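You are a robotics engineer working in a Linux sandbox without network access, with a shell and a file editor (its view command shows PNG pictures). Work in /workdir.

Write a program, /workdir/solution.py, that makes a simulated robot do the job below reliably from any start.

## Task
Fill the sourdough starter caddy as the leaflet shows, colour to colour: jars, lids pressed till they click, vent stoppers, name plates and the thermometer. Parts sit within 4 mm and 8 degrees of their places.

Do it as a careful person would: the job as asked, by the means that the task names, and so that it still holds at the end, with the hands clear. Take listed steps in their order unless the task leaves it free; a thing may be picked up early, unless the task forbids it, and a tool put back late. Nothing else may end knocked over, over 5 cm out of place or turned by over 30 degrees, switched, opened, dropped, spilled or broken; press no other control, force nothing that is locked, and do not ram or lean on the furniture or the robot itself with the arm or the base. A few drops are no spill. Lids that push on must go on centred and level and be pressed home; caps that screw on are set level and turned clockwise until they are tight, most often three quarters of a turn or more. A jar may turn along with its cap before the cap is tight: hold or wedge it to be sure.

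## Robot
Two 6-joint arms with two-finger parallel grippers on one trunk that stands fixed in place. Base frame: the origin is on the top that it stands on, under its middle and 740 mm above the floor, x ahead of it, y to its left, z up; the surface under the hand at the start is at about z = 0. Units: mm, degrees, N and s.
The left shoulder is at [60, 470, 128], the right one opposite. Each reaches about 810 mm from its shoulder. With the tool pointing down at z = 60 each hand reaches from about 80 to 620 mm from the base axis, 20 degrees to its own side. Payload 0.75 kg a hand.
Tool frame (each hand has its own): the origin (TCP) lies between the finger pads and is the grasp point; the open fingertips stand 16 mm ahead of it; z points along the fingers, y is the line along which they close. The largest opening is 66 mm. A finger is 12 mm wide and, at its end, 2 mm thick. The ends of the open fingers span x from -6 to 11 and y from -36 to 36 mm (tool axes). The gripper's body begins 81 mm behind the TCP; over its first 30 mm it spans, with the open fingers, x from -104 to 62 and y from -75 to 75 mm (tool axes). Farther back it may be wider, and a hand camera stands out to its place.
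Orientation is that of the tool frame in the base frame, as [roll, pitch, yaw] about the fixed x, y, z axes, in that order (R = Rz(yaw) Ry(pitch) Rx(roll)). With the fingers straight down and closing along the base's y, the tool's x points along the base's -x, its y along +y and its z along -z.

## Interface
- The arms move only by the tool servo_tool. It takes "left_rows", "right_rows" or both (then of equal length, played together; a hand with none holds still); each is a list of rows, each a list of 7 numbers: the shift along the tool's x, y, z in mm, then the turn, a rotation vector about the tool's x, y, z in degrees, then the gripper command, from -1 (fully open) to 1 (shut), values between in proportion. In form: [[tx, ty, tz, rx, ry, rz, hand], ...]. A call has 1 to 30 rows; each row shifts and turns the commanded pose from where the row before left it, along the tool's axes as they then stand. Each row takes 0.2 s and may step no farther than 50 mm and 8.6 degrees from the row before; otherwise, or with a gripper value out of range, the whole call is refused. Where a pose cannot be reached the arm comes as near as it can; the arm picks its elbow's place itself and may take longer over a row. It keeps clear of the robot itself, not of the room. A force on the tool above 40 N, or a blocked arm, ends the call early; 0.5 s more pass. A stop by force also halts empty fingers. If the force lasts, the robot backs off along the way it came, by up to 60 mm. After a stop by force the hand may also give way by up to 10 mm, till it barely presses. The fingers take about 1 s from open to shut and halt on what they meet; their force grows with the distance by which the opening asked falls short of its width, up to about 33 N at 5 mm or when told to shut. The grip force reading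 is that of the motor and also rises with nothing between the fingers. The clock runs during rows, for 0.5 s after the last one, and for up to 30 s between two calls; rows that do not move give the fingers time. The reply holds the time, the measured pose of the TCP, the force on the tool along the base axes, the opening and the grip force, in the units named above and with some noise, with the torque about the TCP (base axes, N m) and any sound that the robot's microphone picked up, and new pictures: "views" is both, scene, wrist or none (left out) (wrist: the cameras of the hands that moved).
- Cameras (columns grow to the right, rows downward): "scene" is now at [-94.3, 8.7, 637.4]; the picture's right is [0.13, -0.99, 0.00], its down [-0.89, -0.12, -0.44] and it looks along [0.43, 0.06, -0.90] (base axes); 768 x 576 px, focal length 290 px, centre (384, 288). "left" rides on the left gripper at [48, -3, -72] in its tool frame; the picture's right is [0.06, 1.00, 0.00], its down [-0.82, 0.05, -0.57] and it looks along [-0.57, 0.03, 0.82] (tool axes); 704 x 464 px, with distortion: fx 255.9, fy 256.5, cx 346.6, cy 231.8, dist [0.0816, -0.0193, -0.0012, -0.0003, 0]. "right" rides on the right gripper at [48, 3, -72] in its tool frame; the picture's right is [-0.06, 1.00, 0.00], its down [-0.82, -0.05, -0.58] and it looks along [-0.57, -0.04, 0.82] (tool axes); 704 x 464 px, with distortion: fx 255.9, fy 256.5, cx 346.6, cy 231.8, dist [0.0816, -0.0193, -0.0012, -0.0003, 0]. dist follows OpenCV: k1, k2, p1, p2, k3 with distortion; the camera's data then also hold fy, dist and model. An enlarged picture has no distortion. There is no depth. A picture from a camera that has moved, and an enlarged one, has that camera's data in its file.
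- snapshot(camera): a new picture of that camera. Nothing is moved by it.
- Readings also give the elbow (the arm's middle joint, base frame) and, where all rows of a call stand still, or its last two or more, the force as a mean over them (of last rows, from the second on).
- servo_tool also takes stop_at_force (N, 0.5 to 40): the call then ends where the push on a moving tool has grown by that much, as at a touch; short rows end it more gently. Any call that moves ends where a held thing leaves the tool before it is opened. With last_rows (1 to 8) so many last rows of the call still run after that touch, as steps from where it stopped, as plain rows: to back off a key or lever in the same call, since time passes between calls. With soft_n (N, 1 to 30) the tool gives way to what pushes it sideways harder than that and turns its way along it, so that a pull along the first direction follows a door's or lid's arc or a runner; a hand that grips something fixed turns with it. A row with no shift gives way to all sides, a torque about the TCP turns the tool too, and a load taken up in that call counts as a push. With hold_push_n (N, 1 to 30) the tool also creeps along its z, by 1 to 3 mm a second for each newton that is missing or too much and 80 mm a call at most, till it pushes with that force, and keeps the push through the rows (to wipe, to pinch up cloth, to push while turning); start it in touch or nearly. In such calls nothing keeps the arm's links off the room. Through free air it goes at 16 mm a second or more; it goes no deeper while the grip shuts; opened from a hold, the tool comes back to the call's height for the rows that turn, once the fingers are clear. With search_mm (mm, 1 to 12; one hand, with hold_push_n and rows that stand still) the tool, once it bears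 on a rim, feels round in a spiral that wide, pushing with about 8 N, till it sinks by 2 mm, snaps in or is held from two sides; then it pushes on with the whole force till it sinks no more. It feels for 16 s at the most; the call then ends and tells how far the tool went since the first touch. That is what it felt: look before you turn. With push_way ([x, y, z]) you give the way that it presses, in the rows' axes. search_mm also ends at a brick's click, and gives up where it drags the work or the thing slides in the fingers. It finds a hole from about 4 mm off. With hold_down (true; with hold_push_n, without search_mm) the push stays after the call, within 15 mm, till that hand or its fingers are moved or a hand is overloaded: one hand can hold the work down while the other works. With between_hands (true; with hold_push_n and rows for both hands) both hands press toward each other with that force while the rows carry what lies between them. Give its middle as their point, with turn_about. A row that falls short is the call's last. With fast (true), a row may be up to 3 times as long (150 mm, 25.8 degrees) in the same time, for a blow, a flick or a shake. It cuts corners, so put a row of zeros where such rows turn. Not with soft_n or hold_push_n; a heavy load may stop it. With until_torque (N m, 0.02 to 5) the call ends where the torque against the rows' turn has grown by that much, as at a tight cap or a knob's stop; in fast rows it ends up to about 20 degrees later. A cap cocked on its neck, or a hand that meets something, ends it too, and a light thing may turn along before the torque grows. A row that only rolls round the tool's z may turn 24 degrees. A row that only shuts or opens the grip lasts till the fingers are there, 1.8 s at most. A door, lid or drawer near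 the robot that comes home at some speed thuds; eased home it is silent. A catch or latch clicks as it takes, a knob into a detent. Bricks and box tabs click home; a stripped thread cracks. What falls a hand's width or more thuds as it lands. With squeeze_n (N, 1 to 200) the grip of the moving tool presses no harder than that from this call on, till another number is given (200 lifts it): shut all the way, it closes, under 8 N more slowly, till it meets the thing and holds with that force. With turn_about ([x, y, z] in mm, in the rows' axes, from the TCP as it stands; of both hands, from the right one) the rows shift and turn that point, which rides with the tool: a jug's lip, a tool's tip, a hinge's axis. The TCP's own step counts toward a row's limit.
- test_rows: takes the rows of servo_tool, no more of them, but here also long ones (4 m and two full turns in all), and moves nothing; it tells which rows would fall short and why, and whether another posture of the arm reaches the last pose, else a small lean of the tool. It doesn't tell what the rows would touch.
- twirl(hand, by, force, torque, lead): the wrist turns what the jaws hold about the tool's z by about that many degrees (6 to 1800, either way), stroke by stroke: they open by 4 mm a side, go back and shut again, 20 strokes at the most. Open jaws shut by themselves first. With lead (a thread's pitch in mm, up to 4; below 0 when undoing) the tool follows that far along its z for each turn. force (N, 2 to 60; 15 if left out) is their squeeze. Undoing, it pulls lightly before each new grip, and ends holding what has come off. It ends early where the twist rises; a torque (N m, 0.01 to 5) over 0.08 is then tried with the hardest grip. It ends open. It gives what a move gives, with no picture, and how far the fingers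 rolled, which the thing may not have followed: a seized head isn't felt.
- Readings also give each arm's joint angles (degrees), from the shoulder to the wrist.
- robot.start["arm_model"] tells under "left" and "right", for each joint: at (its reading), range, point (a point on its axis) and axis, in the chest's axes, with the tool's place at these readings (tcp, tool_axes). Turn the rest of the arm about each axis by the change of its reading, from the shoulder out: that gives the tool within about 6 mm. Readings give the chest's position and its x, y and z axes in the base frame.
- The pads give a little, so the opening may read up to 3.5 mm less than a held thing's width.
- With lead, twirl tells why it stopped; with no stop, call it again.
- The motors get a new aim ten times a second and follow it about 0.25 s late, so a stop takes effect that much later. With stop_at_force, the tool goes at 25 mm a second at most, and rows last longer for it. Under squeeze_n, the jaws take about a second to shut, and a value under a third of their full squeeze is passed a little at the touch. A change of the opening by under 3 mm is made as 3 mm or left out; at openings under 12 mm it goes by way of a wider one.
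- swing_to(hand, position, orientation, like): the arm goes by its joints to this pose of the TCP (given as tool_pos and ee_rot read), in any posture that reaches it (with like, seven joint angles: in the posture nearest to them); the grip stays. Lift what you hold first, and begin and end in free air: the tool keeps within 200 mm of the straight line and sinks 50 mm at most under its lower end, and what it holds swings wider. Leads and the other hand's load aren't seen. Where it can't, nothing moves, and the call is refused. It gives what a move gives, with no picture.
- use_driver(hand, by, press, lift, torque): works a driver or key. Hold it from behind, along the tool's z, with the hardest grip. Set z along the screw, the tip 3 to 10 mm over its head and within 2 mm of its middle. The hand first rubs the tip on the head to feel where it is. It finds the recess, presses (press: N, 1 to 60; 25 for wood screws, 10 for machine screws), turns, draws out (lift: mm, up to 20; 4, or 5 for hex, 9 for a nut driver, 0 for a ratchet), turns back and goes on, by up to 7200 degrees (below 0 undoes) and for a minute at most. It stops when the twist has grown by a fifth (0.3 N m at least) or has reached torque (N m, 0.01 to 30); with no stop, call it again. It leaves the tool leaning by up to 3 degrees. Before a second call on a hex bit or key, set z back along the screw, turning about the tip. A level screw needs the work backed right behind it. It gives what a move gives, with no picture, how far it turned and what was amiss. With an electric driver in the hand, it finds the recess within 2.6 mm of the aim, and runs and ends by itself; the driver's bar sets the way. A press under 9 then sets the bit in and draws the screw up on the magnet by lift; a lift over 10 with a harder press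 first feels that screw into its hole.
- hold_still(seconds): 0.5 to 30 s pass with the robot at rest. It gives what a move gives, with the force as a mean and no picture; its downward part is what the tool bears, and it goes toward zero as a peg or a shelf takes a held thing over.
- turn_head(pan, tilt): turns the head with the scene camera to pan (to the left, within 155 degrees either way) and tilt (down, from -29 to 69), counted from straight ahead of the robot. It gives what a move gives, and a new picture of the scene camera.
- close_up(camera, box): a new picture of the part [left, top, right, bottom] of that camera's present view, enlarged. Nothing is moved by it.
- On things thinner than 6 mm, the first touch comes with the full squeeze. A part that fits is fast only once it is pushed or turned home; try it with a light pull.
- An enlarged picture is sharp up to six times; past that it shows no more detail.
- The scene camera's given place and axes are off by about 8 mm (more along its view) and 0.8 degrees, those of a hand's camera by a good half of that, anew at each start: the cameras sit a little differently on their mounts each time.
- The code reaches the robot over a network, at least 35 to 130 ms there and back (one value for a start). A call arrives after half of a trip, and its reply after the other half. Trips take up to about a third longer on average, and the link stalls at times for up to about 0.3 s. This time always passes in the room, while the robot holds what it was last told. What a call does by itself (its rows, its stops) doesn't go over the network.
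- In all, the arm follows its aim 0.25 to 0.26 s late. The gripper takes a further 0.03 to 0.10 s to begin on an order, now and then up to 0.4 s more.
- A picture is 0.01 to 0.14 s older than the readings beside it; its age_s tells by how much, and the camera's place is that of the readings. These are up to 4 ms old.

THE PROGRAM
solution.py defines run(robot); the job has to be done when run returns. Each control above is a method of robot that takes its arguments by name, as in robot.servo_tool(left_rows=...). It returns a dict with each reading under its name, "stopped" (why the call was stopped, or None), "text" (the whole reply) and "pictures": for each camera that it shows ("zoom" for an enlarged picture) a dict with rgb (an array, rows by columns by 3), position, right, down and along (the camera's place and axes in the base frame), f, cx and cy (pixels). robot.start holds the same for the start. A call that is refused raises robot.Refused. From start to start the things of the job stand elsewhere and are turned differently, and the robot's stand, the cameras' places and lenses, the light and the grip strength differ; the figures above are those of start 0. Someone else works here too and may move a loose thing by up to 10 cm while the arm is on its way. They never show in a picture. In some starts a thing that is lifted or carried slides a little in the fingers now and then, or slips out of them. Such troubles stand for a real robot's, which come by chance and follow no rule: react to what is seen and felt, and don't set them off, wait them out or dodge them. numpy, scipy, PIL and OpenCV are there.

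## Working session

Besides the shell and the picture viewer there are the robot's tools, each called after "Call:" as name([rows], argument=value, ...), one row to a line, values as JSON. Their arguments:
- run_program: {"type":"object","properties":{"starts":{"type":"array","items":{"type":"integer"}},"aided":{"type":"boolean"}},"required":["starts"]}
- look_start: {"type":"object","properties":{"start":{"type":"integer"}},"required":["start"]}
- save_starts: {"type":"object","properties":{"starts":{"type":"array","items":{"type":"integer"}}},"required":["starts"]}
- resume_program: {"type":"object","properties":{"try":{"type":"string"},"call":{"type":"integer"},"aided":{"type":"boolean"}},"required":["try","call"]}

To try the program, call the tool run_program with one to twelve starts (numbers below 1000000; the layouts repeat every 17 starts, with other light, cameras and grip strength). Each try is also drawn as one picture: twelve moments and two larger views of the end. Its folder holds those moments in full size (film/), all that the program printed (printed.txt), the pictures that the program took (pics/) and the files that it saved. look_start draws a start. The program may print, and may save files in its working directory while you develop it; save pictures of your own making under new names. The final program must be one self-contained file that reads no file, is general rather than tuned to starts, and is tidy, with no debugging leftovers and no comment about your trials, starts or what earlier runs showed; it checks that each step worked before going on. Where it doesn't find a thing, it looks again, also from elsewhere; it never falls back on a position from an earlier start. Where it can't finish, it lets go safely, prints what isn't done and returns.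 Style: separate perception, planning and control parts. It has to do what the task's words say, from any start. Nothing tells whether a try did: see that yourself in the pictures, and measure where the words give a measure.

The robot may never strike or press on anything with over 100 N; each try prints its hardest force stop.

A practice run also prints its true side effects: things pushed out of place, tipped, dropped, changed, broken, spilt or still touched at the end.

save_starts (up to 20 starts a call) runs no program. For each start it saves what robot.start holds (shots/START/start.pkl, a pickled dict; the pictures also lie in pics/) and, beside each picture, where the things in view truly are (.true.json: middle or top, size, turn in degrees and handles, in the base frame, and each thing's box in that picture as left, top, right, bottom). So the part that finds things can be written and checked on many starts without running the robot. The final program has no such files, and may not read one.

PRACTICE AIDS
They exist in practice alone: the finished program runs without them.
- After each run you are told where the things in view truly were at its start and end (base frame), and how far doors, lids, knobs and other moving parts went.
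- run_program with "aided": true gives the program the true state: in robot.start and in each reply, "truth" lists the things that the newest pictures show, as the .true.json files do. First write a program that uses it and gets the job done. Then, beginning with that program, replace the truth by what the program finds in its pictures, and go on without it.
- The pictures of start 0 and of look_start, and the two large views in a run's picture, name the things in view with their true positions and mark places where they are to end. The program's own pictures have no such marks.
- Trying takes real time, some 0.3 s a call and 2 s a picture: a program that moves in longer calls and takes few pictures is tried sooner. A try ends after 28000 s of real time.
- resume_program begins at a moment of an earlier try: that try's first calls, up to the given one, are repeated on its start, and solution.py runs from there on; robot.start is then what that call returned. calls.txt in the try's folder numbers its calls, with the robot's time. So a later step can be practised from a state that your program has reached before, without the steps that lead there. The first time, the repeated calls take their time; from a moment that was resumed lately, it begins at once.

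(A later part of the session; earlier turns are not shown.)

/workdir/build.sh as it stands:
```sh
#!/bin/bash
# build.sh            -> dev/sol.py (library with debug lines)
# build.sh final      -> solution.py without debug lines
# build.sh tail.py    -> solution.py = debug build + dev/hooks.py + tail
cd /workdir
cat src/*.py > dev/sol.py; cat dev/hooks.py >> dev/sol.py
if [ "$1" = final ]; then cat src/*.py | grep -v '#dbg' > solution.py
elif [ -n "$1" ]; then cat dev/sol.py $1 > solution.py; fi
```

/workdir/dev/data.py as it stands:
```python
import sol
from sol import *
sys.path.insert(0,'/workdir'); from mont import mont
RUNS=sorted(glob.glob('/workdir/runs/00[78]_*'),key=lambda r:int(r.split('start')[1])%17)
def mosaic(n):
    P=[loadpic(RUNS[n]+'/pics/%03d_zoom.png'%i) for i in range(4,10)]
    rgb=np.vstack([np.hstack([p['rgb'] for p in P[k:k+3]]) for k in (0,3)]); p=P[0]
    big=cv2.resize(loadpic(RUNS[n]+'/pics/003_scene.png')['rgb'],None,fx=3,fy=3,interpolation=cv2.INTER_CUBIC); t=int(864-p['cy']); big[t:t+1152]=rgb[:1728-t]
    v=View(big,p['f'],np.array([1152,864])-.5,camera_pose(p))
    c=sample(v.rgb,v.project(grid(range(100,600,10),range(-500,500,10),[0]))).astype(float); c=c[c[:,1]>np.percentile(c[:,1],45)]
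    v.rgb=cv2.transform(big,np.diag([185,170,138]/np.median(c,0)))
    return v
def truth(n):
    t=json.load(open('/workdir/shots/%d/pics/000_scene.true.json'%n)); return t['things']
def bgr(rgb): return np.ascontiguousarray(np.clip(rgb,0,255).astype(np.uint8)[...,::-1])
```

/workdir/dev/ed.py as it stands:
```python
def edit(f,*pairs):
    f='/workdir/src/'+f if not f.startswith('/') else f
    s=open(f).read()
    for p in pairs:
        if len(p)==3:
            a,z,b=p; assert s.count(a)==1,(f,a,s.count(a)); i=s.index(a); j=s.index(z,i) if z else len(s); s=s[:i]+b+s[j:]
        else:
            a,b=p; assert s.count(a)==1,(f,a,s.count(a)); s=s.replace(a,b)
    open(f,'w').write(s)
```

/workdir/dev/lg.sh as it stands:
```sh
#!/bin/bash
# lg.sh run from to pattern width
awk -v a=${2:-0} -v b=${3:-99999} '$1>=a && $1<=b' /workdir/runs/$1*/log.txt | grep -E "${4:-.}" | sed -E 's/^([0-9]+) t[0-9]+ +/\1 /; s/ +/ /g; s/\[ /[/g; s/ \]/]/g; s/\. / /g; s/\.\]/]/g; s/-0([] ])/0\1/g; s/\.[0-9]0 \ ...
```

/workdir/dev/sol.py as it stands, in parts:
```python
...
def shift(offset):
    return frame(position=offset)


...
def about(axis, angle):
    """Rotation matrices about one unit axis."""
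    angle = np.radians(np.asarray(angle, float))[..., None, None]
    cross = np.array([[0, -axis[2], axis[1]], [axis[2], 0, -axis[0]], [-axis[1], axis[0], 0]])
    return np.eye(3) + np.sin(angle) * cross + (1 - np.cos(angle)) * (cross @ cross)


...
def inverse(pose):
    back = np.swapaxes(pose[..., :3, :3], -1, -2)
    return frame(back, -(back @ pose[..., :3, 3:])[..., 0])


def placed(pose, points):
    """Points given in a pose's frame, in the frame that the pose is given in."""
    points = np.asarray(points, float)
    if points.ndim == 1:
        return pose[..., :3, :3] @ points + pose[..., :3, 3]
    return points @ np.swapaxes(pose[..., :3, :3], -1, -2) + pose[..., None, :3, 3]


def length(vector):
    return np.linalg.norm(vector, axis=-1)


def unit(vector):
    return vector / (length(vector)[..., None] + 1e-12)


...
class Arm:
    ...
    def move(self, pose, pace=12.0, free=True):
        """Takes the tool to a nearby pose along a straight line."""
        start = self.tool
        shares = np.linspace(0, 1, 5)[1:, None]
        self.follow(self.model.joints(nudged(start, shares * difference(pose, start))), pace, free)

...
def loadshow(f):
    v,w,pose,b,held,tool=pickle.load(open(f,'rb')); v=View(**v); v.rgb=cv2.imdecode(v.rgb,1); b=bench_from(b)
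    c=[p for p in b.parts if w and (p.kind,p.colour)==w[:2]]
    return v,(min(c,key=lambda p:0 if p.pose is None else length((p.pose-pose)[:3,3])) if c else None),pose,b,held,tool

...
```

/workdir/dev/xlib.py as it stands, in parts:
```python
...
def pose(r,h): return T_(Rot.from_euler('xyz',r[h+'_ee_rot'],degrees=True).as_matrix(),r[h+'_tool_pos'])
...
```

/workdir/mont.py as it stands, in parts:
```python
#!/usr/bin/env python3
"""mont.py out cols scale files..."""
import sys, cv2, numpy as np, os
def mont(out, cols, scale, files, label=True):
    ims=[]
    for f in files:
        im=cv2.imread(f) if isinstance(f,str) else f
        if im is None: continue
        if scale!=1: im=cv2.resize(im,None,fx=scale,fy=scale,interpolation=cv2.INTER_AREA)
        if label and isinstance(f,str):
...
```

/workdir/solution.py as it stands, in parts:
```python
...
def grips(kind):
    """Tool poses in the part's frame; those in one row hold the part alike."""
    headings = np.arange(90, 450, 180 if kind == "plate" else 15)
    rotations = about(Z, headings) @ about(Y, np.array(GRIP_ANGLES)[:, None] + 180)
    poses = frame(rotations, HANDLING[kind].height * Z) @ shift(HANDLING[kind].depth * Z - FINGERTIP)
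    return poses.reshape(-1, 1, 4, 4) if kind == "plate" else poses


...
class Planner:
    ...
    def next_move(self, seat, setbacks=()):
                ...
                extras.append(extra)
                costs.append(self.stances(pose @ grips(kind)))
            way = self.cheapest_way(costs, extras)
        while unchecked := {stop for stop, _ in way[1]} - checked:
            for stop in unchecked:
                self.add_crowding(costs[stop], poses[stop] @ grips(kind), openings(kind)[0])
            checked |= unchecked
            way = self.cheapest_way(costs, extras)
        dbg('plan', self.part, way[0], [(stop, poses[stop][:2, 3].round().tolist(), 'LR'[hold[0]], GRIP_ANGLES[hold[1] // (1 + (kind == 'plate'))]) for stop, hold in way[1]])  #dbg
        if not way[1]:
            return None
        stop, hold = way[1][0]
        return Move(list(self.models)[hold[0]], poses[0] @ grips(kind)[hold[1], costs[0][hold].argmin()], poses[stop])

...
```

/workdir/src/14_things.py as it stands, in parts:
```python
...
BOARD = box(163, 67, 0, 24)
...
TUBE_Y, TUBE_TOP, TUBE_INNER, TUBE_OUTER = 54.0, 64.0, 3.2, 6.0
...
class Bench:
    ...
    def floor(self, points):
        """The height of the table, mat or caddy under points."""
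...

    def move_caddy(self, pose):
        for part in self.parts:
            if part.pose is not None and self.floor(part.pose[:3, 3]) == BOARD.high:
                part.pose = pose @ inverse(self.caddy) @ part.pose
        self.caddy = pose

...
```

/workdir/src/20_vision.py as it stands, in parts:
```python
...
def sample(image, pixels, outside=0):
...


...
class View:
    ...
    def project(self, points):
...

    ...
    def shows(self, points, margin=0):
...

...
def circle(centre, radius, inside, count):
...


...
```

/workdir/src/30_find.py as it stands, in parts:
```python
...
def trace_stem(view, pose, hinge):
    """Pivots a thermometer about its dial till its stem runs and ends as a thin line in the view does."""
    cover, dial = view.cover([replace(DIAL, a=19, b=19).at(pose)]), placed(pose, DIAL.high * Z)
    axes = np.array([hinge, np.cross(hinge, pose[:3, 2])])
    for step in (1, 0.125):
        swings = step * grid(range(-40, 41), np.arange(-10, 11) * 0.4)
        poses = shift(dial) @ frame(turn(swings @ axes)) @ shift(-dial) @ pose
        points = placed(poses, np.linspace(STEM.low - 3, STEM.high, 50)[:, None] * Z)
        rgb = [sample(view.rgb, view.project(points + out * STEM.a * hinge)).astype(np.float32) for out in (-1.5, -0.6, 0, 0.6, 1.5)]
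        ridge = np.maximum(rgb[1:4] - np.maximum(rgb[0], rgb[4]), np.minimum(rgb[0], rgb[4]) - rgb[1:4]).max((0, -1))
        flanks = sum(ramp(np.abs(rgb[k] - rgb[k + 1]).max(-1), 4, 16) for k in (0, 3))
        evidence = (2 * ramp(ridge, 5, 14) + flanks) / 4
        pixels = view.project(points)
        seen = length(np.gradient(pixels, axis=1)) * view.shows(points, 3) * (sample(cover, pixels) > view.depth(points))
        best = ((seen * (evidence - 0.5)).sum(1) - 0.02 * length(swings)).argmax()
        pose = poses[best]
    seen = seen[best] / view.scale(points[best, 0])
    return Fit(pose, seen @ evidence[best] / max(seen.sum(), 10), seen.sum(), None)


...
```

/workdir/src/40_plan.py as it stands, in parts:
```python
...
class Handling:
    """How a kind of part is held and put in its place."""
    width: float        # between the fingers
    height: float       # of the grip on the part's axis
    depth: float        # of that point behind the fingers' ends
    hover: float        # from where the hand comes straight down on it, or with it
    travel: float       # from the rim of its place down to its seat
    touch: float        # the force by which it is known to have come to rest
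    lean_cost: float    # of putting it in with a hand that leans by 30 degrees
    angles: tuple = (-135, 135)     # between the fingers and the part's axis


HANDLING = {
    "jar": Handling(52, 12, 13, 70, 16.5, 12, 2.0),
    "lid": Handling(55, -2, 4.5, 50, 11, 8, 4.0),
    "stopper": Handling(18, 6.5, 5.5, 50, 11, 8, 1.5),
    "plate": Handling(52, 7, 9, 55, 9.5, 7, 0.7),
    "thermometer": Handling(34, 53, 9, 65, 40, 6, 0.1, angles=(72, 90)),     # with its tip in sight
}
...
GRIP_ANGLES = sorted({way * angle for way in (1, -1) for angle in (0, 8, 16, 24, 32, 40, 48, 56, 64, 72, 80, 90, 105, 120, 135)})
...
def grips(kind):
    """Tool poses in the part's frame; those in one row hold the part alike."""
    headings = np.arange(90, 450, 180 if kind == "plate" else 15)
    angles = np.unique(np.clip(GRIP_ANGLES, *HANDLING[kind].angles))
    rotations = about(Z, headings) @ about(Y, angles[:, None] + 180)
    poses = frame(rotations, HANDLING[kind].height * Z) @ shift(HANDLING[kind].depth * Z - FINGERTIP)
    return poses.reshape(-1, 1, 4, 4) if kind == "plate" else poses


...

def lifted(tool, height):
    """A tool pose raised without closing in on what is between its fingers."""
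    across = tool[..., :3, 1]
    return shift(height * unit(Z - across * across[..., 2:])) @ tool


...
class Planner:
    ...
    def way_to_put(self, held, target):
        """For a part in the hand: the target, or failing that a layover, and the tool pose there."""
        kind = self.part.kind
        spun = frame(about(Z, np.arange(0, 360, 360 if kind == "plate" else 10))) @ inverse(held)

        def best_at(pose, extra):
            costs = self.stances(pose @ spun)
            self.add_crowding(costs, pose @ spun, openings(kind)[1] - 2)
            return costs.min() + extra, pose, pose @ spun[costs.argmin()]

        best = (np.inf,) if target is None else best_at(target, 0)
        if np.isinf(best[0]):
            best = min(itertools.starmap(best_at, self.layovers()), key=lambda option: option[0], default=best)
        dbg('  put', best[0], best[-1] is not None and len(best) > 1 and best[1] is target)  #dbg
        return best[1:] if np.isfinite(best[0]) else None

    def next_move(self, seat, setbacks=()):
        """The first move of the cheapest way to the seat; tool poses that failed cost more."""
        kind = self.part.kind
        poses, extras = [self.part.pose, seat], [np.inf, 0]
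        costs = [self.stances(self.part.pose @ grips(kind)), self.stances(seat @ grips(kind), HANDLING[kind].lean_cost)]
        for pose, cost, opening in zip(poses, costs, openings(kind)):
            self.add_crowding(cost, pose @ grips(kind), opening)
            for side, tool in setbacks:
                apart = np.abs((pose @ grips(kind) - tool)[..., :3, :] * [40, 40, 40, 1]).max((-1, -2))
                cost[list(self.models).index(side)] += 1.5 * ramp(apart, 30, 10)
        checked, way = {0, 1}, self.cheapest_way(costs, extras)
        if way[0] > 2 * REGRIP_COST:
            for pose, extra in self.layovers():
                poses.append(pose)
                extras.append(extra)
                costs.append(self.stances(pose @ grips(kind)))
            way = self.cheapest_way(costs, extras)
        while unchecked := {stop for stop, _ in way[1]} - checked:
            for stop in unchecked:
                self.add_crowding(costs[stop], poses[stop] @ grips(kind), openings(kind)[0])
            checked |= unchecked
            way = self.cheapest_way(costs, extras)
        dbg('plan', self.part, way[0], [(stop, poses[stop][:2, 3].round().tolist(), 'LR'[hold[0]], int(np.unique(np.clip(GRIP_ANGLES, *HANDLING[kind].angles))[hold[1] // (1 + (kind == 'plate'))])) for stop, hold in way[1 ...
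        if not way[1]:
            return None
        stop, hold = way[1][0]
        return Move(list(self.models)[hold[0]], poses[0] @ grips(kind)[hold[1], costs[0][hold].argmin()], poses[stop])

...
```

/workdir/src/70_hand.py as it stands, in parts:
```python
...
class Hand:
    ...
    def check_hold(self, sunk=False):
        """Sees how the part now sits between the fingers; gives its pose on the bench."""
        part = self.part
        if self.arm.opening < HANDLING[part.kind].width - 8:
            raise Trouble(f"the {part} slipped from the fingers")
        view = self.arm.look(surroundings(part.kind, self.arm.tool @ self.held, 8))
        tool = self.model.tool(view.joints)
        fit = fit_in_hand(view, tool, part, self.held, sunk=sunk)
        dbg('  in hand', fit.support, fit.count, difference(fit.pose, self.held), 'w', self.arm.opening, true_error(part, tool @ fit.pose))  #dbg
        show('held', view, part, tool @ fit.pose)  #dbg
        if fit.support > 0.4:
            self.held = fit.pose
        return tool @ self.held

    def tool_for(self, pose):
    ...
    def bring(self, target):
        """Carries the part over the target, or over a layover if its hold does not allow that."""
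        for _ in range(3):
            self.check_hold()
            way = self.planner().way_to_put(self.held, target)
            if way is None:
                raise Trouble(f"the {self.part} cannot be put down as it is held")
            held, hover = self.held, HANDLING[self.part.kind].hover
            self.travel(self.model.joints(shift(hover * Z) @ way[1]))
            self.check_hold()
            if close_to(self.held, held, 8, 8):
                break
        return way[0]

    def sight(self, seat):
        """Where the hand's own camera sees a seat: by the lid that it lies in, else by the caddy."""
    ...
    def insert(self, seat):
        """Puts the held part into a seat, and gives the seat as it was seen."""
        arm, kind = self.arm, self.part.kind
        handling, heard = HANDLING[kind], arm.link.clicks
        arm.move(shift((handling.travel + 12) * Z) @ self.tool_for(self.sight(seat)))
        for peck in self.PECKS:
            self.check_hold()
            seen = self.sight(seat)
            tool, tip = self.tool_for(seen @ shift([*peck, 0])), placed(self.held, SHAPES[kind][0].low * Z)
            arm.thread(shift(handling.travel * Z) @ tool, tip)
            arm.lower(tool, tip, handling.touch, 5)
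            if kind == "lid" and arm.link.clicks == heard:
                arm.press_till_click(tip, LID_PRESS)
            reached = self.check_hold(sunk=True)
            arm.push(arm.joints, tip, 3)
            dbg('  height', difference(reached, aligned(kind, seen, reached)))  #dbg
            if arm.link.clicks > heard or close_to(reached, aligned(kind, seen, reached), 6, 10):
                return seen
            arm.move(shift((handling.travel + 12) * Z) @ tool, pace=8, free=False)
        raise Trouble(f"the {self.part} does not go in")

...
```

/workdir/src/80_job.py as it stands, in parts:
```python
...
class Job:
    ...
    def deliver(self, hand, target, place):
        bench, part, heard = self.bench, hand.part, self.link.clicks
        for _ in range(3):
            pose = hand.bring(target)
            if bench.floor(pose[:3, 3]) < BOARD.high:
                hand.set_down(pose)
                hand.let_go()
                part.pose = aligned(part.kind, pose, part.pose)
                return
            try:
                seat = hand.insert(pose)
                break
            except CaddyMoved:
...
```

View /workdir/v/a.png

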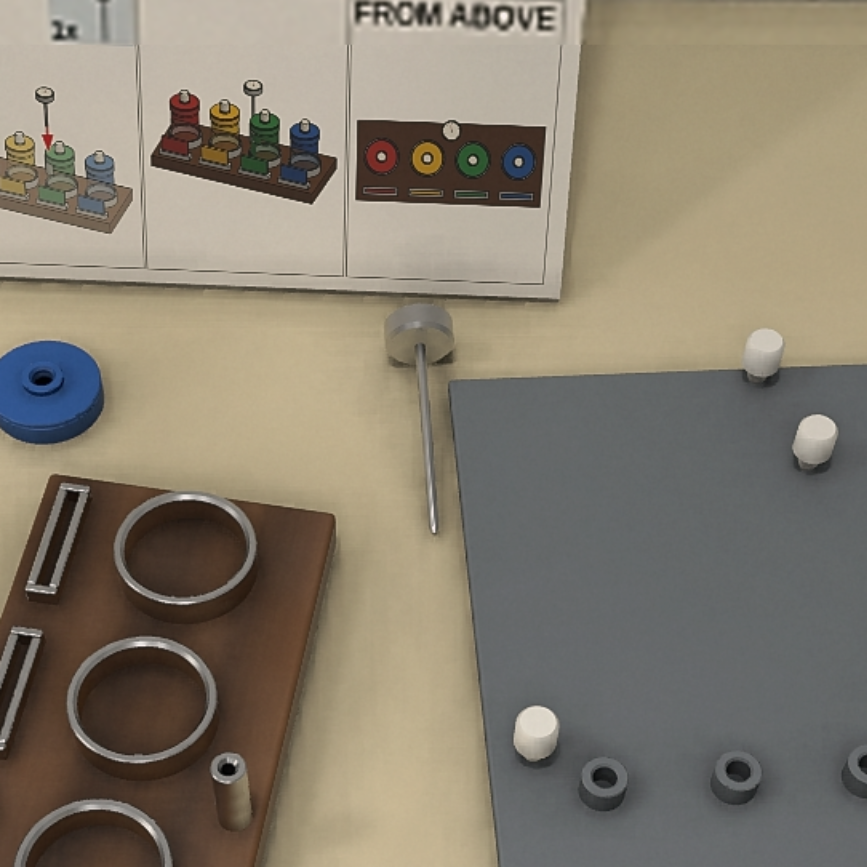

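```bash
cd /workdir/dev; python3 - <<'E'
from ed import edit
edit('40_plan.py',
 ('''    angles: tuple = (-135, 135)     # between the fingers and the part's axis
''',''),
 ('0.1, angles=(72, 90)),     # with its tip in sight','0.1),'),
 ('''    angles = np.unique(np.clip(GRIP_ANGLES, *HANDLING[kind].angles))
    rotations = about(Z, headings) @ about(Y, angles[:, None] + 180)
''','''    rotations = about(Z, headings) @ about(Y, np.array(GRIP_ANGLES)[:, None] + 180)
'''),
 ("int(np.unique(np.clip(GRIP_ANGLES, *HANDLING[kind].angles))[hold[1] // (1 + (kind == 'plate'))])","GRIP_ANGLES[hold[1] // (1 + (kind == 'plate'))]"),
 ('def lifted(','''def blindness(kind, held):
    """The cost of seating a part so held; the camera must see the thermometer's tip past the dial."""
    angle = np.degrees(np.arctan2(held[..., 0, 2], -held[..., 2, 2]))
    return np.where((angle > 47) & (angle < 100), ((angle - 82) / 10) ** 2, np.inf) if kind == "thermometer" else 0


def lifted('''),
 ('best_at(target, 0)','best_at(target, blindness(kind, held) if self.bench.is_on_caddy(target) else 0)'),
 ('''HANDLING[kind].lean_cost)]
''','''HANDLING[kind].lean_cost)]
        costs[1] += blindness(kind, inverse(grips(kind)))
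'''))
edit('14_things.py',
 ('''    def move_caddy(self, pose):''','''    def is_on_caddy(self, pose):
        return pose is not None and self.floor(pose[:3, 3]) == BOARD.high

    def move_caddy(self, pose):'''),
 ('if part.pose is not None and self.floor(part.pose[:3, 3]) == BOARD.high:','if self.is_on_caddy(part.pose):'))
edit('80_job.py',('if bench.floor(pose[:3, 3]) < BOARD.high:','if not bench.is_on_caddy(pose):'))
edit('30_find.py',(' - 0.02 * length(swings)).argmax()',' - np.where(view.shows(points[:, 0], 3), 0.02, 2) * length(swings)).argmax()'))
E
cd ..; ./build.sh dev/none.py; cd dev; K=thermometer python3 p1.py
```

```text
0 1s t0 16:R105>R80 | [ 46.  36.  65.   5. 102.   1.]
1 1s t0 13:R64 | [50. 36. 64. 65. 76. 86.]
2 0s t0 11:R80 | [42. 36. 73. 81. 87. 71.]
3 0s t0 7:L80 | [-22.  29.  87. -77.  93. -63.]
4 0s t0 7:R80 | [29. 36. 75. 81. 86. 70.]
5 0s t0 7:R80 | [ 94.  37.  72. -83.  80. -72.]
6 1s t0 13:R72 | [ 90.  49.  44. -70. 109. -80.]
7 0s t0 8:R80 | [ 90.  51.  46. -76. 114. -78.]
8 0s t0 8:R80 | [36. 36. 74. 80. 88. 70.]
9 1s t0 16:R90>L80 | [63. 27. 78. 10. 74. 60.]
10 1s t0 12:R80 | [ 13.  14. 111.  77.  91.  54.]
11 0s t0 9:R72 | [49. 44. 53. 73. 50. 95.]
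12 0s t0 10:R72 | [47. 46. 50. 73. 59. 94.]
13 0s t0 8:R80 | [22. 27. 90. 77. 93. 62.]
14 0s t0 8:R80 | [42. 31. 82. 78. 92. 66.]
15 0s t0 7:R80 | [39. 32. 80. 81. 85. 68.]
16 0s t0 7:R80 | [35. 44. 59. 80. 90. 76.]
```

```bash
cd /workdir/dev; python3 - <<'E'
from ed import edit
edit('70_hand.py',
 ('''        """Sees how the part now sits between the fingers; gives its pose on the bench."""
''','''        """Looks how the part now sits between the fingers; tells if that could be made out."""
'''),
 ('''        if fit.support > 0.4:
            self.held = fit.pose
        return tool @ self.held
''','''        clear = fit.support > (0.4 if part.kind == "jar" or sunk else 0.55)
        if clear:
            self.held = fit.pose
        return clear
'''),
 ('''            self.check_hold()
            seen = self.sight(seat)
''','''            if not self.check_hold() and kind == "thermometer":
                arm.move(shift([*peck, 3]) @ arm.tool)
                continue
            seen = self.sight(seat)
'''),
 ('''            reached = self.check_hold(sunk=True)
''','''            self.check_hold(sunk=True)
            reached = arm.tool @ self.held
'''))
E
cd ..; ./build.sh dev/none.py; python3 -c "print([(s,s%17) for s in range(900004,900022)])"
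```

```text
[(900004, 7), (900005, 8), (900006, 9), (900007, 10), (900008, 11), (900009, 12), (900010, 13), (900011, 14), (900012, 15), (900013, 16), (900014, 0), (900015, 1), (900016, 2), (900017, 3), (900018, 4), (900019, 5), (900020, 6), (900021, 7)]
```

Call:
run_program(starts=[900014,900018,900006,900008], aided=true)

```text
start 900014: the program ran to its end; ended at 372 s after 268 calls; force stops 0; side effects: none; picture: runs/019_start900014/film.png
truly, at the start (base frame, mm): starter caddy middle [263.0, 107.0, 32.0], turned 171.0 degrees; rye starter jar middle [600.0, 504.0, 26.0], turned 94.0 degrees; vent stopper middle [294.0, -71.0, 23.0], turned -34.0 degrees; rye name plate middle [268.0, 423.0, 28.0], turned -87.0 degrees; wheat starter jar middle [391.0, 358.0, 49.0], turned 179.0 degrees; vent stopper middle [510.0, -187.0, 23.0], turned 43.0 degrees; wheat name plate middle [317.0, 526.0, 28.0], turned -87.0 degrees; spelt starter jar middle [59.0, 311.0, 39.0], turned 176.0 degrees; vent stopper middle [456.0, -206.0, 23.0], turned -24.0 degrees; spelt name plate middle [262.0, 523.0, 28.0], turned -87.0 degrees; barley starter jar middle [342.0, 283.0, 39.0], turned -76.0 degrees; vent stopper middle [319.0, -251.0, 23.0], turned -108.0 degrees; barley name plate middle [323.0, 427.0, 28.0], turned -87.0 degrees; dial thermometer middle [476.0, -26.0, 10.0], turned 94.0 degrees; red jar lid middle [388.0, -387.0, 9.0], turned 0.0 degrees; yellow jar lid middle [103.0, -68.0, 9.0], turned 124.0 degrees
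truly, at the end (base frame, mm): starter caddy middle [263.0, 107.0, 32.0], turned 171.0 degrees; rye starter jar middle [600.0, 504.0, 26.0], turned 94.0 degrees; vent stopper middle [294.0, -71.0, 23.0], turned -34.0 degrees; rye name plate middle [268.0, 423.0, 28.0], turned -87.0 degrees; wheat starter jar middle [391.0, 358.0, 49.0], turned 179.0 degrees; vent stopper middle [510.0, -187.0, 23.0], turned 43.0 degrees; wheat name plate middle [317.0, 526.0, 28.0], turned -87.0 degrees; spelt starter jar middle [59.0, 311.0, 39.0], turned 176.0 degrees; vent stopper middle [456.0, -206.0, 23.0], turned -24.0 degrees; spelt name plate middle [262.0, 523.0, 28.0], turned -87.0 degrees; barley starter jar middle [342.0, 283.0, 39.0], turned -76.0 degrees; vent stopper middle [319.0, -251.0, 23.0], turned -108.0 degrees; barley name plate middle [323.0, 427.0, 28.0], turned -87.0 degrees; dial thermometer middle [281.0, 42.0, 29.0], turned -3.0 degrees; red jar lid middle [388.0, -387.0, 9.0], turned 0.0 degrees; yellow jar lid middle [103.0, -68.0, 9.0], turned 124.0 degrees
thermometer: the thermometer is not where it was
thermometer: the thermometer is not where it was
thermometer: the thermometer is not where it was
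thermometer: the thermometer is not where it was
Not done: red jar, yellow jar, green jar, blue jar, red lid, yellow lid, green lid, blue lid, red plate, yellow plate, green plate, blue plate, stopper, stopper, stopper, stopper, thermometer

start 900018: the program ran to its end; ended at 241 s after 227 calls; force stops 0; side effects: none; picture: runs/019_start900018/film.png
truly, at the start (base frame, mm): starter caddy middle [342.0, -45.0, 32.0], turned -92.0 degrees; rye starter jar middle [479.0, 348.0, 49.0], turned -22.0 degrees; vent stopper middle [408.0, -395.0, 23.0], turned 6.0 degrees; rye name plate middle [217.0, 253.0, 28.0], turned -92.0 degrees; wheat starter jar middle [184.0, 152.0, 44.0], turned -105.0 degrees; vent stopper middle [250.0, -243.0, 9.0], turned 140.0 degrees; wheat name plate middle [276.0, 350.0, 28.0], turned -92.0 degrees; spelt starter jar middle [79.0, 289.0, 39.0], turned 69.0 degrees; vent stopper middle [440.0, -549.0, 13.0], turned 35.0 degrees; spelt name plate middle [221.0, 353.0, 28.0], turned -92.0 degrees; barley starter jar middle [155.0, -84.0, 39.0], turned 110.0 degrees; vent stopper middle [153.0, -364.0, 13.0], turned -99.0 degrees; barley name plate middle [272.0, 250.0, 28.0], turned -92.0 degrees; dial thermometer middle [301.0, -594.0, 10.0], turned -116.0 degrees; red jar lid middle [218.0, -345.0, 19.0], turned -149.0 degrees; yellow jar lid middle [564.0, -341.0, 9.0], turned 50.0 degrees
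truly, at the end (base frame, mm): starter caddy middle [342.0, -45.0, 32.0], turned -92.0 degrees; rye starter jar middle [479.0, 348.0, 49.0], turned -22.0 degrees; vent stopper middle [408.0, -395.0, 23.0], turned 6.0 degrees; rye name plate middle [217.0, 253.0, 28.0], turned -92.0 degrees; wheat starter jar middle [184.0, 152.0, 44.0], turned -105.0 degrees; vent stopper middle [250.0, -243.0, 9.0], turned 140.0 degrees; wheat name plate middle [276.0, 350.0, 28.0], turned -92.0 degrees; spelt starter jar middle [79.0, 289.0, 39.0], turned 69.0 degrees; vent stopper middle [440.0, -549.0, 13.0], turned 35.0 degrees; spelt name plate middle [221.0, 353.0, 28.0], turned -92.0 degrees; barley starter jar middle [155.0, -84.0, 39.0], turned 110.0 degrees; vent stopper middle [153.0, -364.0, 13.0], turned -99.0 degrees; barley name plate middle [272.0, 250.0, 28.0], turned -92.0 degrees; dial thermometer middle [429.0, -132.0, 59.0], turned -77.0 degrees; red jar lid middle [218.0, -345.0, 19.0], turned -149.0 degrees; yellow jar lid middle [564.0, -341.0, 9.0], turned 50.0 degrees
thermometer: the caddy cannot be made out
Not done: red jar, yellow jar, green jar, blue jar, red lid, yellow lid, green lid, blue lid, red plate, yellow plate, green plate, blue plate, stopper, stopper, stopper, stopper

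start 900006: the program ran to its end; ended at 166 s after 173 calls; force stops 0; side effects: none; picture: runs/019_start900006/film.png
truly, at the start (base frame, mm): starter caddy middle [218.0, 143.0, 32.0], turned -1.0 degrees; rye starter jar middle [428.0, 613.0, 44.0], turned -49.0 degrees; vent stopper middle [107.0, -75.0, 13.0], turned 150.0 degrees; rye name plate middle [189.0, 398.0, 28.0], turned -88.0 degrees; wheat starter jar middle [383.0, 490.0, 49.0], turned -106.0 degrees; vent stopper middle [264.0, -29.0, 13.0], turned -138.0 degrees; wheat name plate middle [240.0, 500.0, 28.0], turned -88.0 degrees; spelt starter jar middle [366.0, 359.0, 49.0], turned -116.0 degrees; vent stopper middle [487.0, -325.0, 13.0], turned -9.0 degrees; spelt name plate middle [185.0, 498.0, 28.0], turned -88.0 degrees; barley starter jar middle [92.0, 291.0, 39.0], turned -13.0 degrees; vent stopper middle [258.0, -256.0, 23.0], turned 42.0 degrees; barley name plate middle [244.0, 400.0, 28.0], turned -88.0 degrees; dial thermometer middle [256.0, -410.0, 10.0], turned -80.0 degrees; red jar lid middle [110.0, -321.0, 9.0], turned 178.0 degrees; yellow jar lid middle [89.0, -176.0, 9.0], turned -142.0 degrees
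truly, at the end (base frame, mm): starter caddy middle [218.0, 143.0, 32.0], turned -1.0 degrees; rye starter jar middle [428.0, 613.0, 44.0], turned -49.0 degrees; vent stopper middle [107.0, -75.0, 13.0], turned 150.0 degrees; rye name plate middle [189.0, 398.0, 28.0], turned -88.0 degrees; wheat starter jar middle [383.0, 490.0, 49.0], turned -106.0 degrees; vent stopper middle [264.0, -29.0, 13.0], turned -138.0 degrees; wheat name plate middle [240.0, 500.0, 28.0], turned -88.0 degrees; spelt starter jar middle [366.0, 359.0, 49.0], turned -116.0 degrees; vent stopper middle [487.0, -325.0, 13.0], turned -9.0 degrees; spelt name plate middle [185.0, 498.0, 28.0], turned -88.0 degrees; barley starter jar middle [92.0, 291.0, 39.0], turned -13.0 degrees; vent stopper middle [258.0, -256.0, 23.0], turned 42.0 degrees; barley name plate middle [244.0, 400.0, 28.0], turned -88.0 degrees; dial thermometer middle [258.0, 218.0, 46.0], turned -176.0 degrees; red jar lid middle [110.0, -321.0, 9.0], turned 178.0 degrees; yellow jar lid middle [89.0, -176.0, 9.0], turned -142.0 degrees
thermometer: the thermometer cannot be reached
thermometer: the thermometer cannot be reached
thermometer: the thermometer cannot be reached
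Not done: red jar, yellow jar, green jar, blue jar, red lid, yellow lid, green lid, blue lid, red plate, yellow plate, green plate, blue plate, stopper, stopper, stopper, stopper, thermometer

start 900008: the program ran to its end; ended at 144 s after 141 calls; force stops 0; side effects: none; picture: runs/019_start900008/film.png
truly, at the start (base frame, mm): starter caddy middle [335.0, 130.0, 32.0], turned -90.0 degrees; rye starter jar middle [157.0, 238.0, 39.0], turned -72.0 degrees; vent stopper middle [427.0, -9.0, 13.0], turned -23.0 degrees; rye name plate middle [221.0, 426.0, 28.0], turned -92.0 degrees; wheat starter jar middle [454.0, 664.0, 26.0], turned 174.0 degrees; vent stopper middle [157.0, -137.0, 13.0], turned -95.0 degrees; wheat name plate middle [279.0, 524.0, 28.0], turned -92.0 degrees; spelt starter jar middle [459.0, 162.0, 39.0], turned -149.0 degrees; vent stopper middle [189.0, -166.0, 13.0], turned 180.0 degrees; spelt name plate middle [224.0, 526.0, 28.0], turned -92.0 degrees; barley starter jar middle [332.0, 489.0, 49.0], turned -4.0 degrees; vent stopper middle [358.0, -309.0, 23.0], turned 177.0 degrees; barley name plate middle [276.0, 424.0, 28.0], turned -92.0 degrees; dial thermometer middle [440.0, -301.0, 20.0], turned -89.0 degrees; red jar lid middle [354.0, -231.0, 19.0], turned -52.0 degrees; yellow jar lid middle [170.0, -320.0, 9.0], turned -164.0 degrees
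truly, at the end (base frame, mm): starter caddy middle [335.0, 130.0, 32.0], turned -90.0 degrees; rye starter jar middle [157.0, 238.0, 39.0], turned -72.0 degrees; vent stopper middle [427.0, -9.0, 13.0], turned -23.0 degrees; rye name plate middle [221.0, 426.0, 28.0], turned -92.0 degrees; wheat starter jar middle [454.0, 664.0, 26.0], turned 174.0 degrees; vent stopper middle [157.0, -137.0, 13.0], turned -95.0 degrees; wheat name plate middle [279.0, 524.0, 28.0], turned -92.0 degrees; spelt starter jar middle [459.0, 162.0, 39.0], turned -149.0 degrees; vent stopper middle [189.0, -166.0, 13.0], turned 180.0 degrees; spelt name plate middle [224.0, 526.0, 28.0], turned -92.0 degrees; barley starter jar middle [332.0, 489.0, 49.0], turned -4.0 degrees; vent stopper middle [358.0, -309.0, 23.0], turned 177.0 degrees; barley name plate middle [276.0, 424.0, 28.0], turned -92.0 degrees; dial thermometer middle [397.0, 49.0, 83.0], turned -179.0 degrees; red jar lid middle [354.0, -231.0, 19.0], turned -52.0 degrees; yellow jar lid middle [170.0, -320.0, 9.0], turned -164.0 degrees
Not done: red jar, yellow jar, green jar, blue jar, red lid, yellow lid, green lid, blue lid, red plate, yellow plate, green plate, blue plate, stopper, stopper, stopper, stopper
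```

```bash
cd /workdir; for r in 900008 900014 900018 900006; do echo == $r; dev/lg.sh 019_start$r 83 400 . 210 | grep -vE "survey j|bench|None \[" | head -48; done
```

```text
== 900008
85 nearby 0.96 [1.1 2.1 -0.1 -0.1 0 -0.4]
87 second look 0.75 [-1.1 -0.5 3.4 -0.1 -0.9 -0.1] T[0 0.7 3.5] tilt 83/82
88 settle 1 .. [0.7 0.8 0.5] [-0.3 1.6 0.2]
90 settle 1 .. [0.5 -0.2 0.5] [-0.5 0.2 -0.1]
91 gripped 32.30 33.10 7.80
94 in hand 1.00 46 [-0.5 0 0 0 0.2 -0.1] w 32.30 T[-0.3 1.2 2.7] tilt 83/82
94 put 7.29 True
96 in hand 0.98 51.47 [1 -0.1 -6.2 0 -4.1 -0.2] w 32.30 T[1.9 -5.6 4.5] tilt 4/1
97 caddy 0.62 20 [0.6 0.7 0.2 0 0 0]
99 in hand 0.91 58.45 [1 0.3 -4 0 -2.4 -0.2] w 32.30 T[2.8 -9.9 6] tilt 3/5
100 caddy 0.58 21 [0.9 0.5 0.4 0 0 0]
105 settle 5 .. [0.1 -0.6 -0.2] [0.2 0.1 -0.4]
106 poised [-0.7 0.7 -1.1] 1.70
114 lower 28.2/2N 22.4/3N 10.1/3N 5.4/2N 4.0/4N 4.0/5N 4.1/5N 3.7/7N [1 0.4 3.6 1.4 0.1 -0.3]
115 in hand 0.71 61 [0.3 0.1 -0.1 0 1.5 0.4] w 32.30 T[3.2 -10.1 5.9] tilt 3/8
116 height [1 1.5 4 2.8 0.8 0]
119 inspect 0.22 41 [-0.1 0.4 0.5 -1.7 -0.9 0] T[-7.1 81.5 0.4] tilt 0/180
131 survey caddy 0.83 381 [0 -0.1 0.1 0 0 0]
141 survey caddy 0.84 385 [0 -0.1 0.1 0 0 0]
== 900014
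85 nearby 0.87 [14.2 0 0.2 -0.1 -0.2 1]
85 TASK thermometer 0
85 plan thermometer 17.62 [(2, [400.0, -100.0], 'R', -105), (1, [249.0, 54.0], 'R', 80)]
88 nearby 0.47 [104.5 -10.7 -0.2 -10.9 -95.2 120.6]
88 TROUBLE the thermometer is not where it was
101 survey caddy 0.95 427 [0 0 0 0 0 0]
101 TASK thermometer 0
101 plan thermometer 17.74 [(45, [180.0, 0.0], 'L', 105), (1, [249.0, 54.0], 'L', 80)]
104 nearby 0.95 [14 0.1 2.2 -0.1 -2.1 1.4]
104 TASK thermometer 0
104 plan thermometer 14.04 [(1, [249.0, 54.0], 'R', 90)]
109 nearby 0.94 [-0.2 0.6 -1.7 0.1 2 -1.3]
111 second look 0.86 [0.2 -0.9 1.4 0 1.3 0.6] T[2.1 0.1 2] tilt 83/82
112 settle 1 .. [0.2 0.1 -2.1] [0 -1.2 -0.6]
116 settle 2 .. [-3 -0.8 -3.7] [1.2 -0.8 -0.5]
117 gripped 32.30 33.30 8.70
120 in hand 1.00 64 [-2.5 -0.6 -2.2 0 0.9 0.5] w 32.30 T[2 0.3 0.8] tilt 83/82
120 put 9.75 True
123 in hand 0.90 68.08 [-0.1 -1.4 -2.1 0 -2.2 1.4] w 32.30 T[3 -3.5 1.8] tilt 2/0
124 caddy 0.47 30 [1.3 -0.7 0.4 0 0 0.1]
136 survey caddy 0.96 429 [0 0 0 0 0 0]
137 in hand 0.94 65.08 [-0.1 1.2 1.9 0 1.9 -1.3] w 32.30 T[3.1 0.3 2.2] tilt 93/92
137 put 9.85 True
139 in hand 0.94 65 [-0.2 -0.6 -0.2 0 -0.3 0.6] w 32.30 T[1.9 -2.4 1.6] tilt 0/0
140 caddy 0.53 34 [1.4 -1 0.4 0 0 0.1]
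142 in hand 0.91 64.64 [2 -0.7 -8.6 0.1 -5.7 0.7] w 32.30 T[8.1 -7.3 3.2] tilt 5/1
143 caddy 0.63 22 [1.1 0.4 0.1 0 0 0]
146 settle 3 .. [-0.4 -0.3 -1] [0.1 -0.9 0.9]
147 poised [0.8 1 -1.7] 2.00
155 lower 29.2/3N 20.4/3N 10.8/1N 7.7/1N 4.8/2N 0.4/4N 0.3/6N 0.3/7N [-0.3 0.2 0.3 0.6 -0.1 -0.1]
156 in hand 0.46 41 [1.6 0.2 -0.7 -0.1 1.2 0.5] w 32.30 T[8.7 -8.5 3.5] tilt 2/7
157 height [0.6 0.3 1.8 0.9 1.2 0]
160 inspect 0.34 59 [3.3 0.5 -0.3 0.2 2.1 -0.1] T[-25.3 12.1 54.1] tilt 0/103
172 survey caddy 0.96 404 [0 0 0 0 0 0]
172 TASK thermometer 0
172 plan thermometer 10.68 [(1, [249.0, 54.0], 'L', 80)]
175 nearby 0.34 [1.7 2.1 4.3 0.3 0.9 0.4]
175 TROUBLE the thermometer is not where it was
188 survey caddy 0.95 427 [0 0 0 0 0 0]
188 TASK thermometer 0
188 plan thermometer 10.96 [(1, [249.0, 54.0], 'R', 80)]
191 nearby 0.52 [1.2 0.8 4.2 0.1 1.4 -1.2]
191 TROUBLE the thermometer is not where it was
204 survey caddy 0.95 427 [0 0 0 0 0 0]
204 TASK thermometer 0
204 plan thermometer 6.99 [(1, [249.0, 54.0], 'L', 80)]
208 nearby 0.64 [19.6 5.2 0.2 2.7 0.2 -18.3]
208 TASK thermometer 0
== 900018
85 nearby 0.92 [-1.1 1.3 -1.5 0.5 1.1 -0.3]
87 second look 0.85 [-1.1 0.4 3.6 -0.4 -0.9 0.1] T[-4.3 0.1 3.4] tilt 83/82
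87 settle 0 [-0.2 0.7 -1.3] [0.1 1 -0.7]
89 settle 1 .. [0.1 -0.8 -0.6] [0.5 -0.2 0]
90 gripped 32.30 32.80 7.00
93 in hand 1.00 50.88 [-0.3 -0.4 -0.9 0.1 -0.1 0.4] w 32.30 T[-4.2 0.5 3.5] tilt 83/82
93 put 7.20 True
95 in hand 0.93 50.18 [0 2.4 0.8 -0.4 0.9 -2.4] w 32.30 T[2 1.4 0.7] tilt 3/1
96 caddy 0.58 37 [1.6 -0.9 0.5 0 0 0]
98 in hand 0.93 54.79 [0 -2.1 -3.5 0.3 -3 2.1] w 32.30 T[2.3 -2.4 1.6] tilt 3/2
99 caddy 0.38 20 [2.1 -0.1 -0.3 0 0 0]
111 survey caddy 0.96 452 [0.1 0 0.1 0 0 0]
112 in hand 1.00 50.28 [-0.1 -0.1 3.2 0 2.7 0.1] w 32.30 T[-2.3 0.6 2] tilt 77/77
112 put 7.13 True
114 in hand 0.91 46.96 [-1.8 -0.4 1.5 0.1 0.9 0.4] w 32.30 T[0.5 -1.7 0.9] tilt 1/2
115 caddy 0.39 25 [1.7 -0.3 -0.2 0 0 0]
127 survey caddy 0.96 452 [0.1 0 0.1 0 0 0]
128 in hand 1.00 46.79 [-0.3 0.5 0.4 -0.1 0.2 -0.6] w 32.30 T[-2 0.7 2.8] tilt 76/75
128 put 7.00 True
130 in hand 1.00 46 [0 -0.1 -0.1 0 0 0.1] w 32.30 T[-0.7 0.5 1.9] tilt 0/1
131 caddy 0.50 32 [-0.1 0.3 0.5 0 0 0]
143 survey caddy 0.96 451 [0.1 0 0.1 0 0 0]
143 TROUBLE the caddy cannot be made out
145 in hand 0.91 50.78 [-0.4 -0.1 -2.6 0 -2.5 0.2] w 32.30 T[-1.8 0.2 5.2] tilt 78/75
145 put 1.35 False
147 in hand 1.00 46.77 [0.1 0 2.5 0 2.3 -0.1] w 32.30 T[-2.6 -1.8 1.4] tilt 80/79
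148 settle 0 [1.8 0.7 -2.7] [-0.2 0.1 0]
152 lower 6.8/0N 2.1/3N 0.5/8N 0.2/13N [0.9 0.2 -0.1 0.3 -0.4 0]
167 survey caddy 0.95 448 [0 0 0.1 0 0 0]
167 TASK thermometer 0
167 plan thermometer 6.83 [(1, [397.0, -46.0], 'R', 80)]
170 nearby 0.92 [2.9 -0.8 0.1 0.2 0 -0.1]
172 second look 0.79 [0 0 0.3 -0.3 0 -0.2] T[-3.1 -1.8 0.7] tilt 82/82
172 settle 0 [1.1 -0.1 -1.9] [0.3 0 0]
174 settle 1 .. [0.2 0.4 -0.3] [0.2 0.1 0.3]
175 gripped 32.30 32.90 4.40
178 in hand 1.00 50.42 [-1.3 0.6 -2.8 -0.1 -0.8 -0.7] w 32.30 T[-3.5 -2 1.6] tilt 83/82
178 put 7.27 True
180 in hand 0.93 43.87 [-3.4 -1.1 2.5 0.2 1.7 1.2] w 32.30 T[0.3 -0.2 1.9] tilt 2/2
181 caddy 0.56 36 [1.6 0.1 -0.5 0 0 0]
183 in hand 0.87 50.17 [0.1 0.5 -3.5 0 -2.8 -0.3] w 32.30 T[2.1 -3.8 2] tilt 3/1
184 caddy 0.63 29 [1.1 -1 0.2 0 0 0]
191 settle 7 .. [0.2 -0.2 1.6] [-0.1 0.3 -0.1]
192 poised [0.5 0.9 -1.1] 2.00
200 lower 33.2/2N 19.7/2N 11.8/2N 7.8/3N 3.7/4N 1.8/3N -0.3/5N -0.5/8N [0 0.3 -0.5 0.7 -0.3 0]
201 in hand 0.72 68 [0.9 0.2 1 0 1.8 -0.2] w 32.30 T[2.9 -4.4 1.8] tilt 2/6
202 height [-0.1 2 0.3 2.3 0.4 0]
205 inspect 0.33 62 [-3.5 -2.8 0.3 0.4 -0.1 -0.2] T[-31.9 84.1 24.2] tilt 0/180
== 900006
85 nearby 0.83 [0 1.8 -0.8 0.7 -2.1 2.1]
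87 second look 0.91 [0 -0.2 0.3 -0.1 -0.1 -0.1] T[1.7 0.3 0.8] tilt 83/82
87 settle 0 [-0.4 -0.8 -4.7] [-0.2 0.2 0.2]
89 settle 1 .. [0.8 0 0.1] [-0.1 0.1 0.1]
90 gripped 32.10 29.00 2.50
93 in hand 0.68 52.13 [-3.4 -1.5 0.7 0.2 -0.7 1.1] w 32.10 T[4.9 0.5 -0.2] tilt 83/82
93 put 8.01 True
95 in hand 1.00 54.25 [2.6 1.2 -1.1 -0.1 0.5 -0.8] w 32.10 T[1.3 -1.1 2.9] tilt 1/0
96 caddy 0.52 33 [1.3 0.9 0.6 0 0 -0.1]
98 in hand 1.00 58.62 [0.1 0 -3.2 0 -2.5 0] w 32.10 T[2.4 -3.3 3.8] tilt 2/1
99 caddy 0.57 25 [1.5 1.1 0.3 0 0 -0.1]
108 settle 9 .. [0.6 0.1 0.2] [-0.2 0.7 -0.4]
109 poised [-1 0.4 -1.3] 2.40
116 lower 28.8/4N 18.3/2N 13.8/3N 9.3/3N 5.2/3N 3.6/3N 3.2/7N [0.7 0.8 3.1 1.3 0.7 -0.4]
117 in hand 0.88 82 [0.2 0 2.1 0 2.1 0] w 32.10 T[2.9 -2.3 2.6] tilt 3/5
118 height [-0.9 3.8 3.2 3.1 1.7 0]
119 HEARD thud
121 inspect 0.20 37 [3.9 1.4 0.5 -2.1 -0.5 0] T[-37.5 -19.9 37.3] tilt 0/94
133 survey caddy 0.94 412 [0.1 0 0 0 0 0]
133 TASK thermometer 0
133 plan thermometer inf []
133 TROUBLE the thermometer cannot be reached
143 survey caddy 0.95 415 [0.1 0 0 0 0 0]
143 TASK thermometer 0
143 plan thermometer inf []
143 TROUBLE the thermometer cannot be reached
153 survey caddy 0.95 415 [0.1 0 0 0 0 0]
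153 TASK thermometer 0
153 plan thermometer inf []
153 TROUBLE the thermometer cannot be reached
163 survey caddy 0.95 413 [0.1 0 0 0 0 0]
173 survey caddy 0.95 413 [0.1 0 0 0 0 0]
```

```bash
cd /workdir; python3 mont.py v/a.png 3 0.75 runs/019_start900008/o/{0094_held,0096_held,0099_held,0100_caddy,0115_held,0119_done}.jpg runs/019_start900006/o/{0098_held,0099_caddy,0117_held}.jpg
```

```text
(no output)
```

View /workdir/v/a.png

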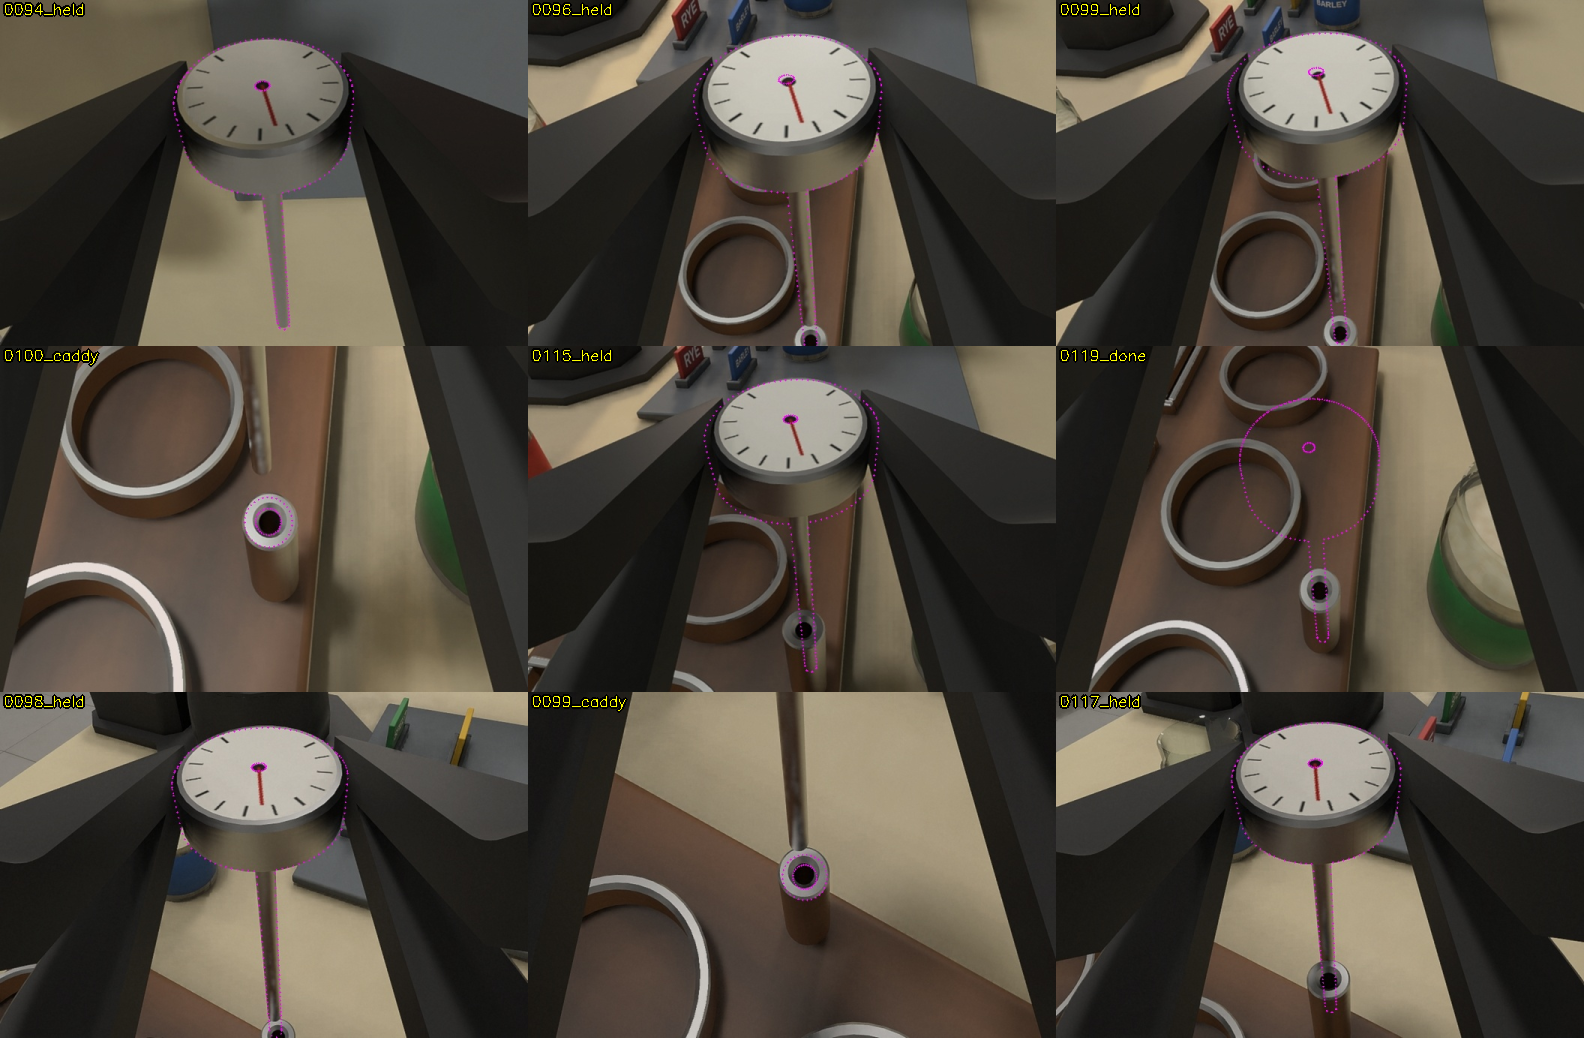

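```bash
cd /workdir/dev; python3 - <<'E'
from data import *
ims=[]
for f in sorted(glob.glob('../runs/019*/o/*caddy.pkl'))[:16:2]:
    v,p,pose,b,held,tool=loadshow(f)
    c=placed(pose,[0,TUBE_Y,TUBE_TOP]); d=unit((c-v.pose[:3,3])*[1,1,0]); s=np.cross(d,Z)
    g=np.arange(-10,10,0.1); P=c+g[None,:,None]*s-g[:,None,None]*d
    im=bgr(sample(v.rgb,v.project(P)))
    for r in (2,4,6,8): 
        for a in range(0,360,30): cv2.circle(im,(int(100+10*r*np.cos(np.radians(a))),int(100+10*r*np.sin(np.radians(a)))),0,(255,0,255),-1)
    ims.append(cv2.resize(im,None,fx=1.75,fy=1.75))
for f in ['900018/o/0095','900018/o/0180','900006/o/0093','900014/o/0123']:
    im=cv2.imread('../runs/019_start%s_held.jpg'%f); ims.append(im[114:,177:527])
mont('../v/a.png',4,1,ims)
E
```

```text
(no output)
```

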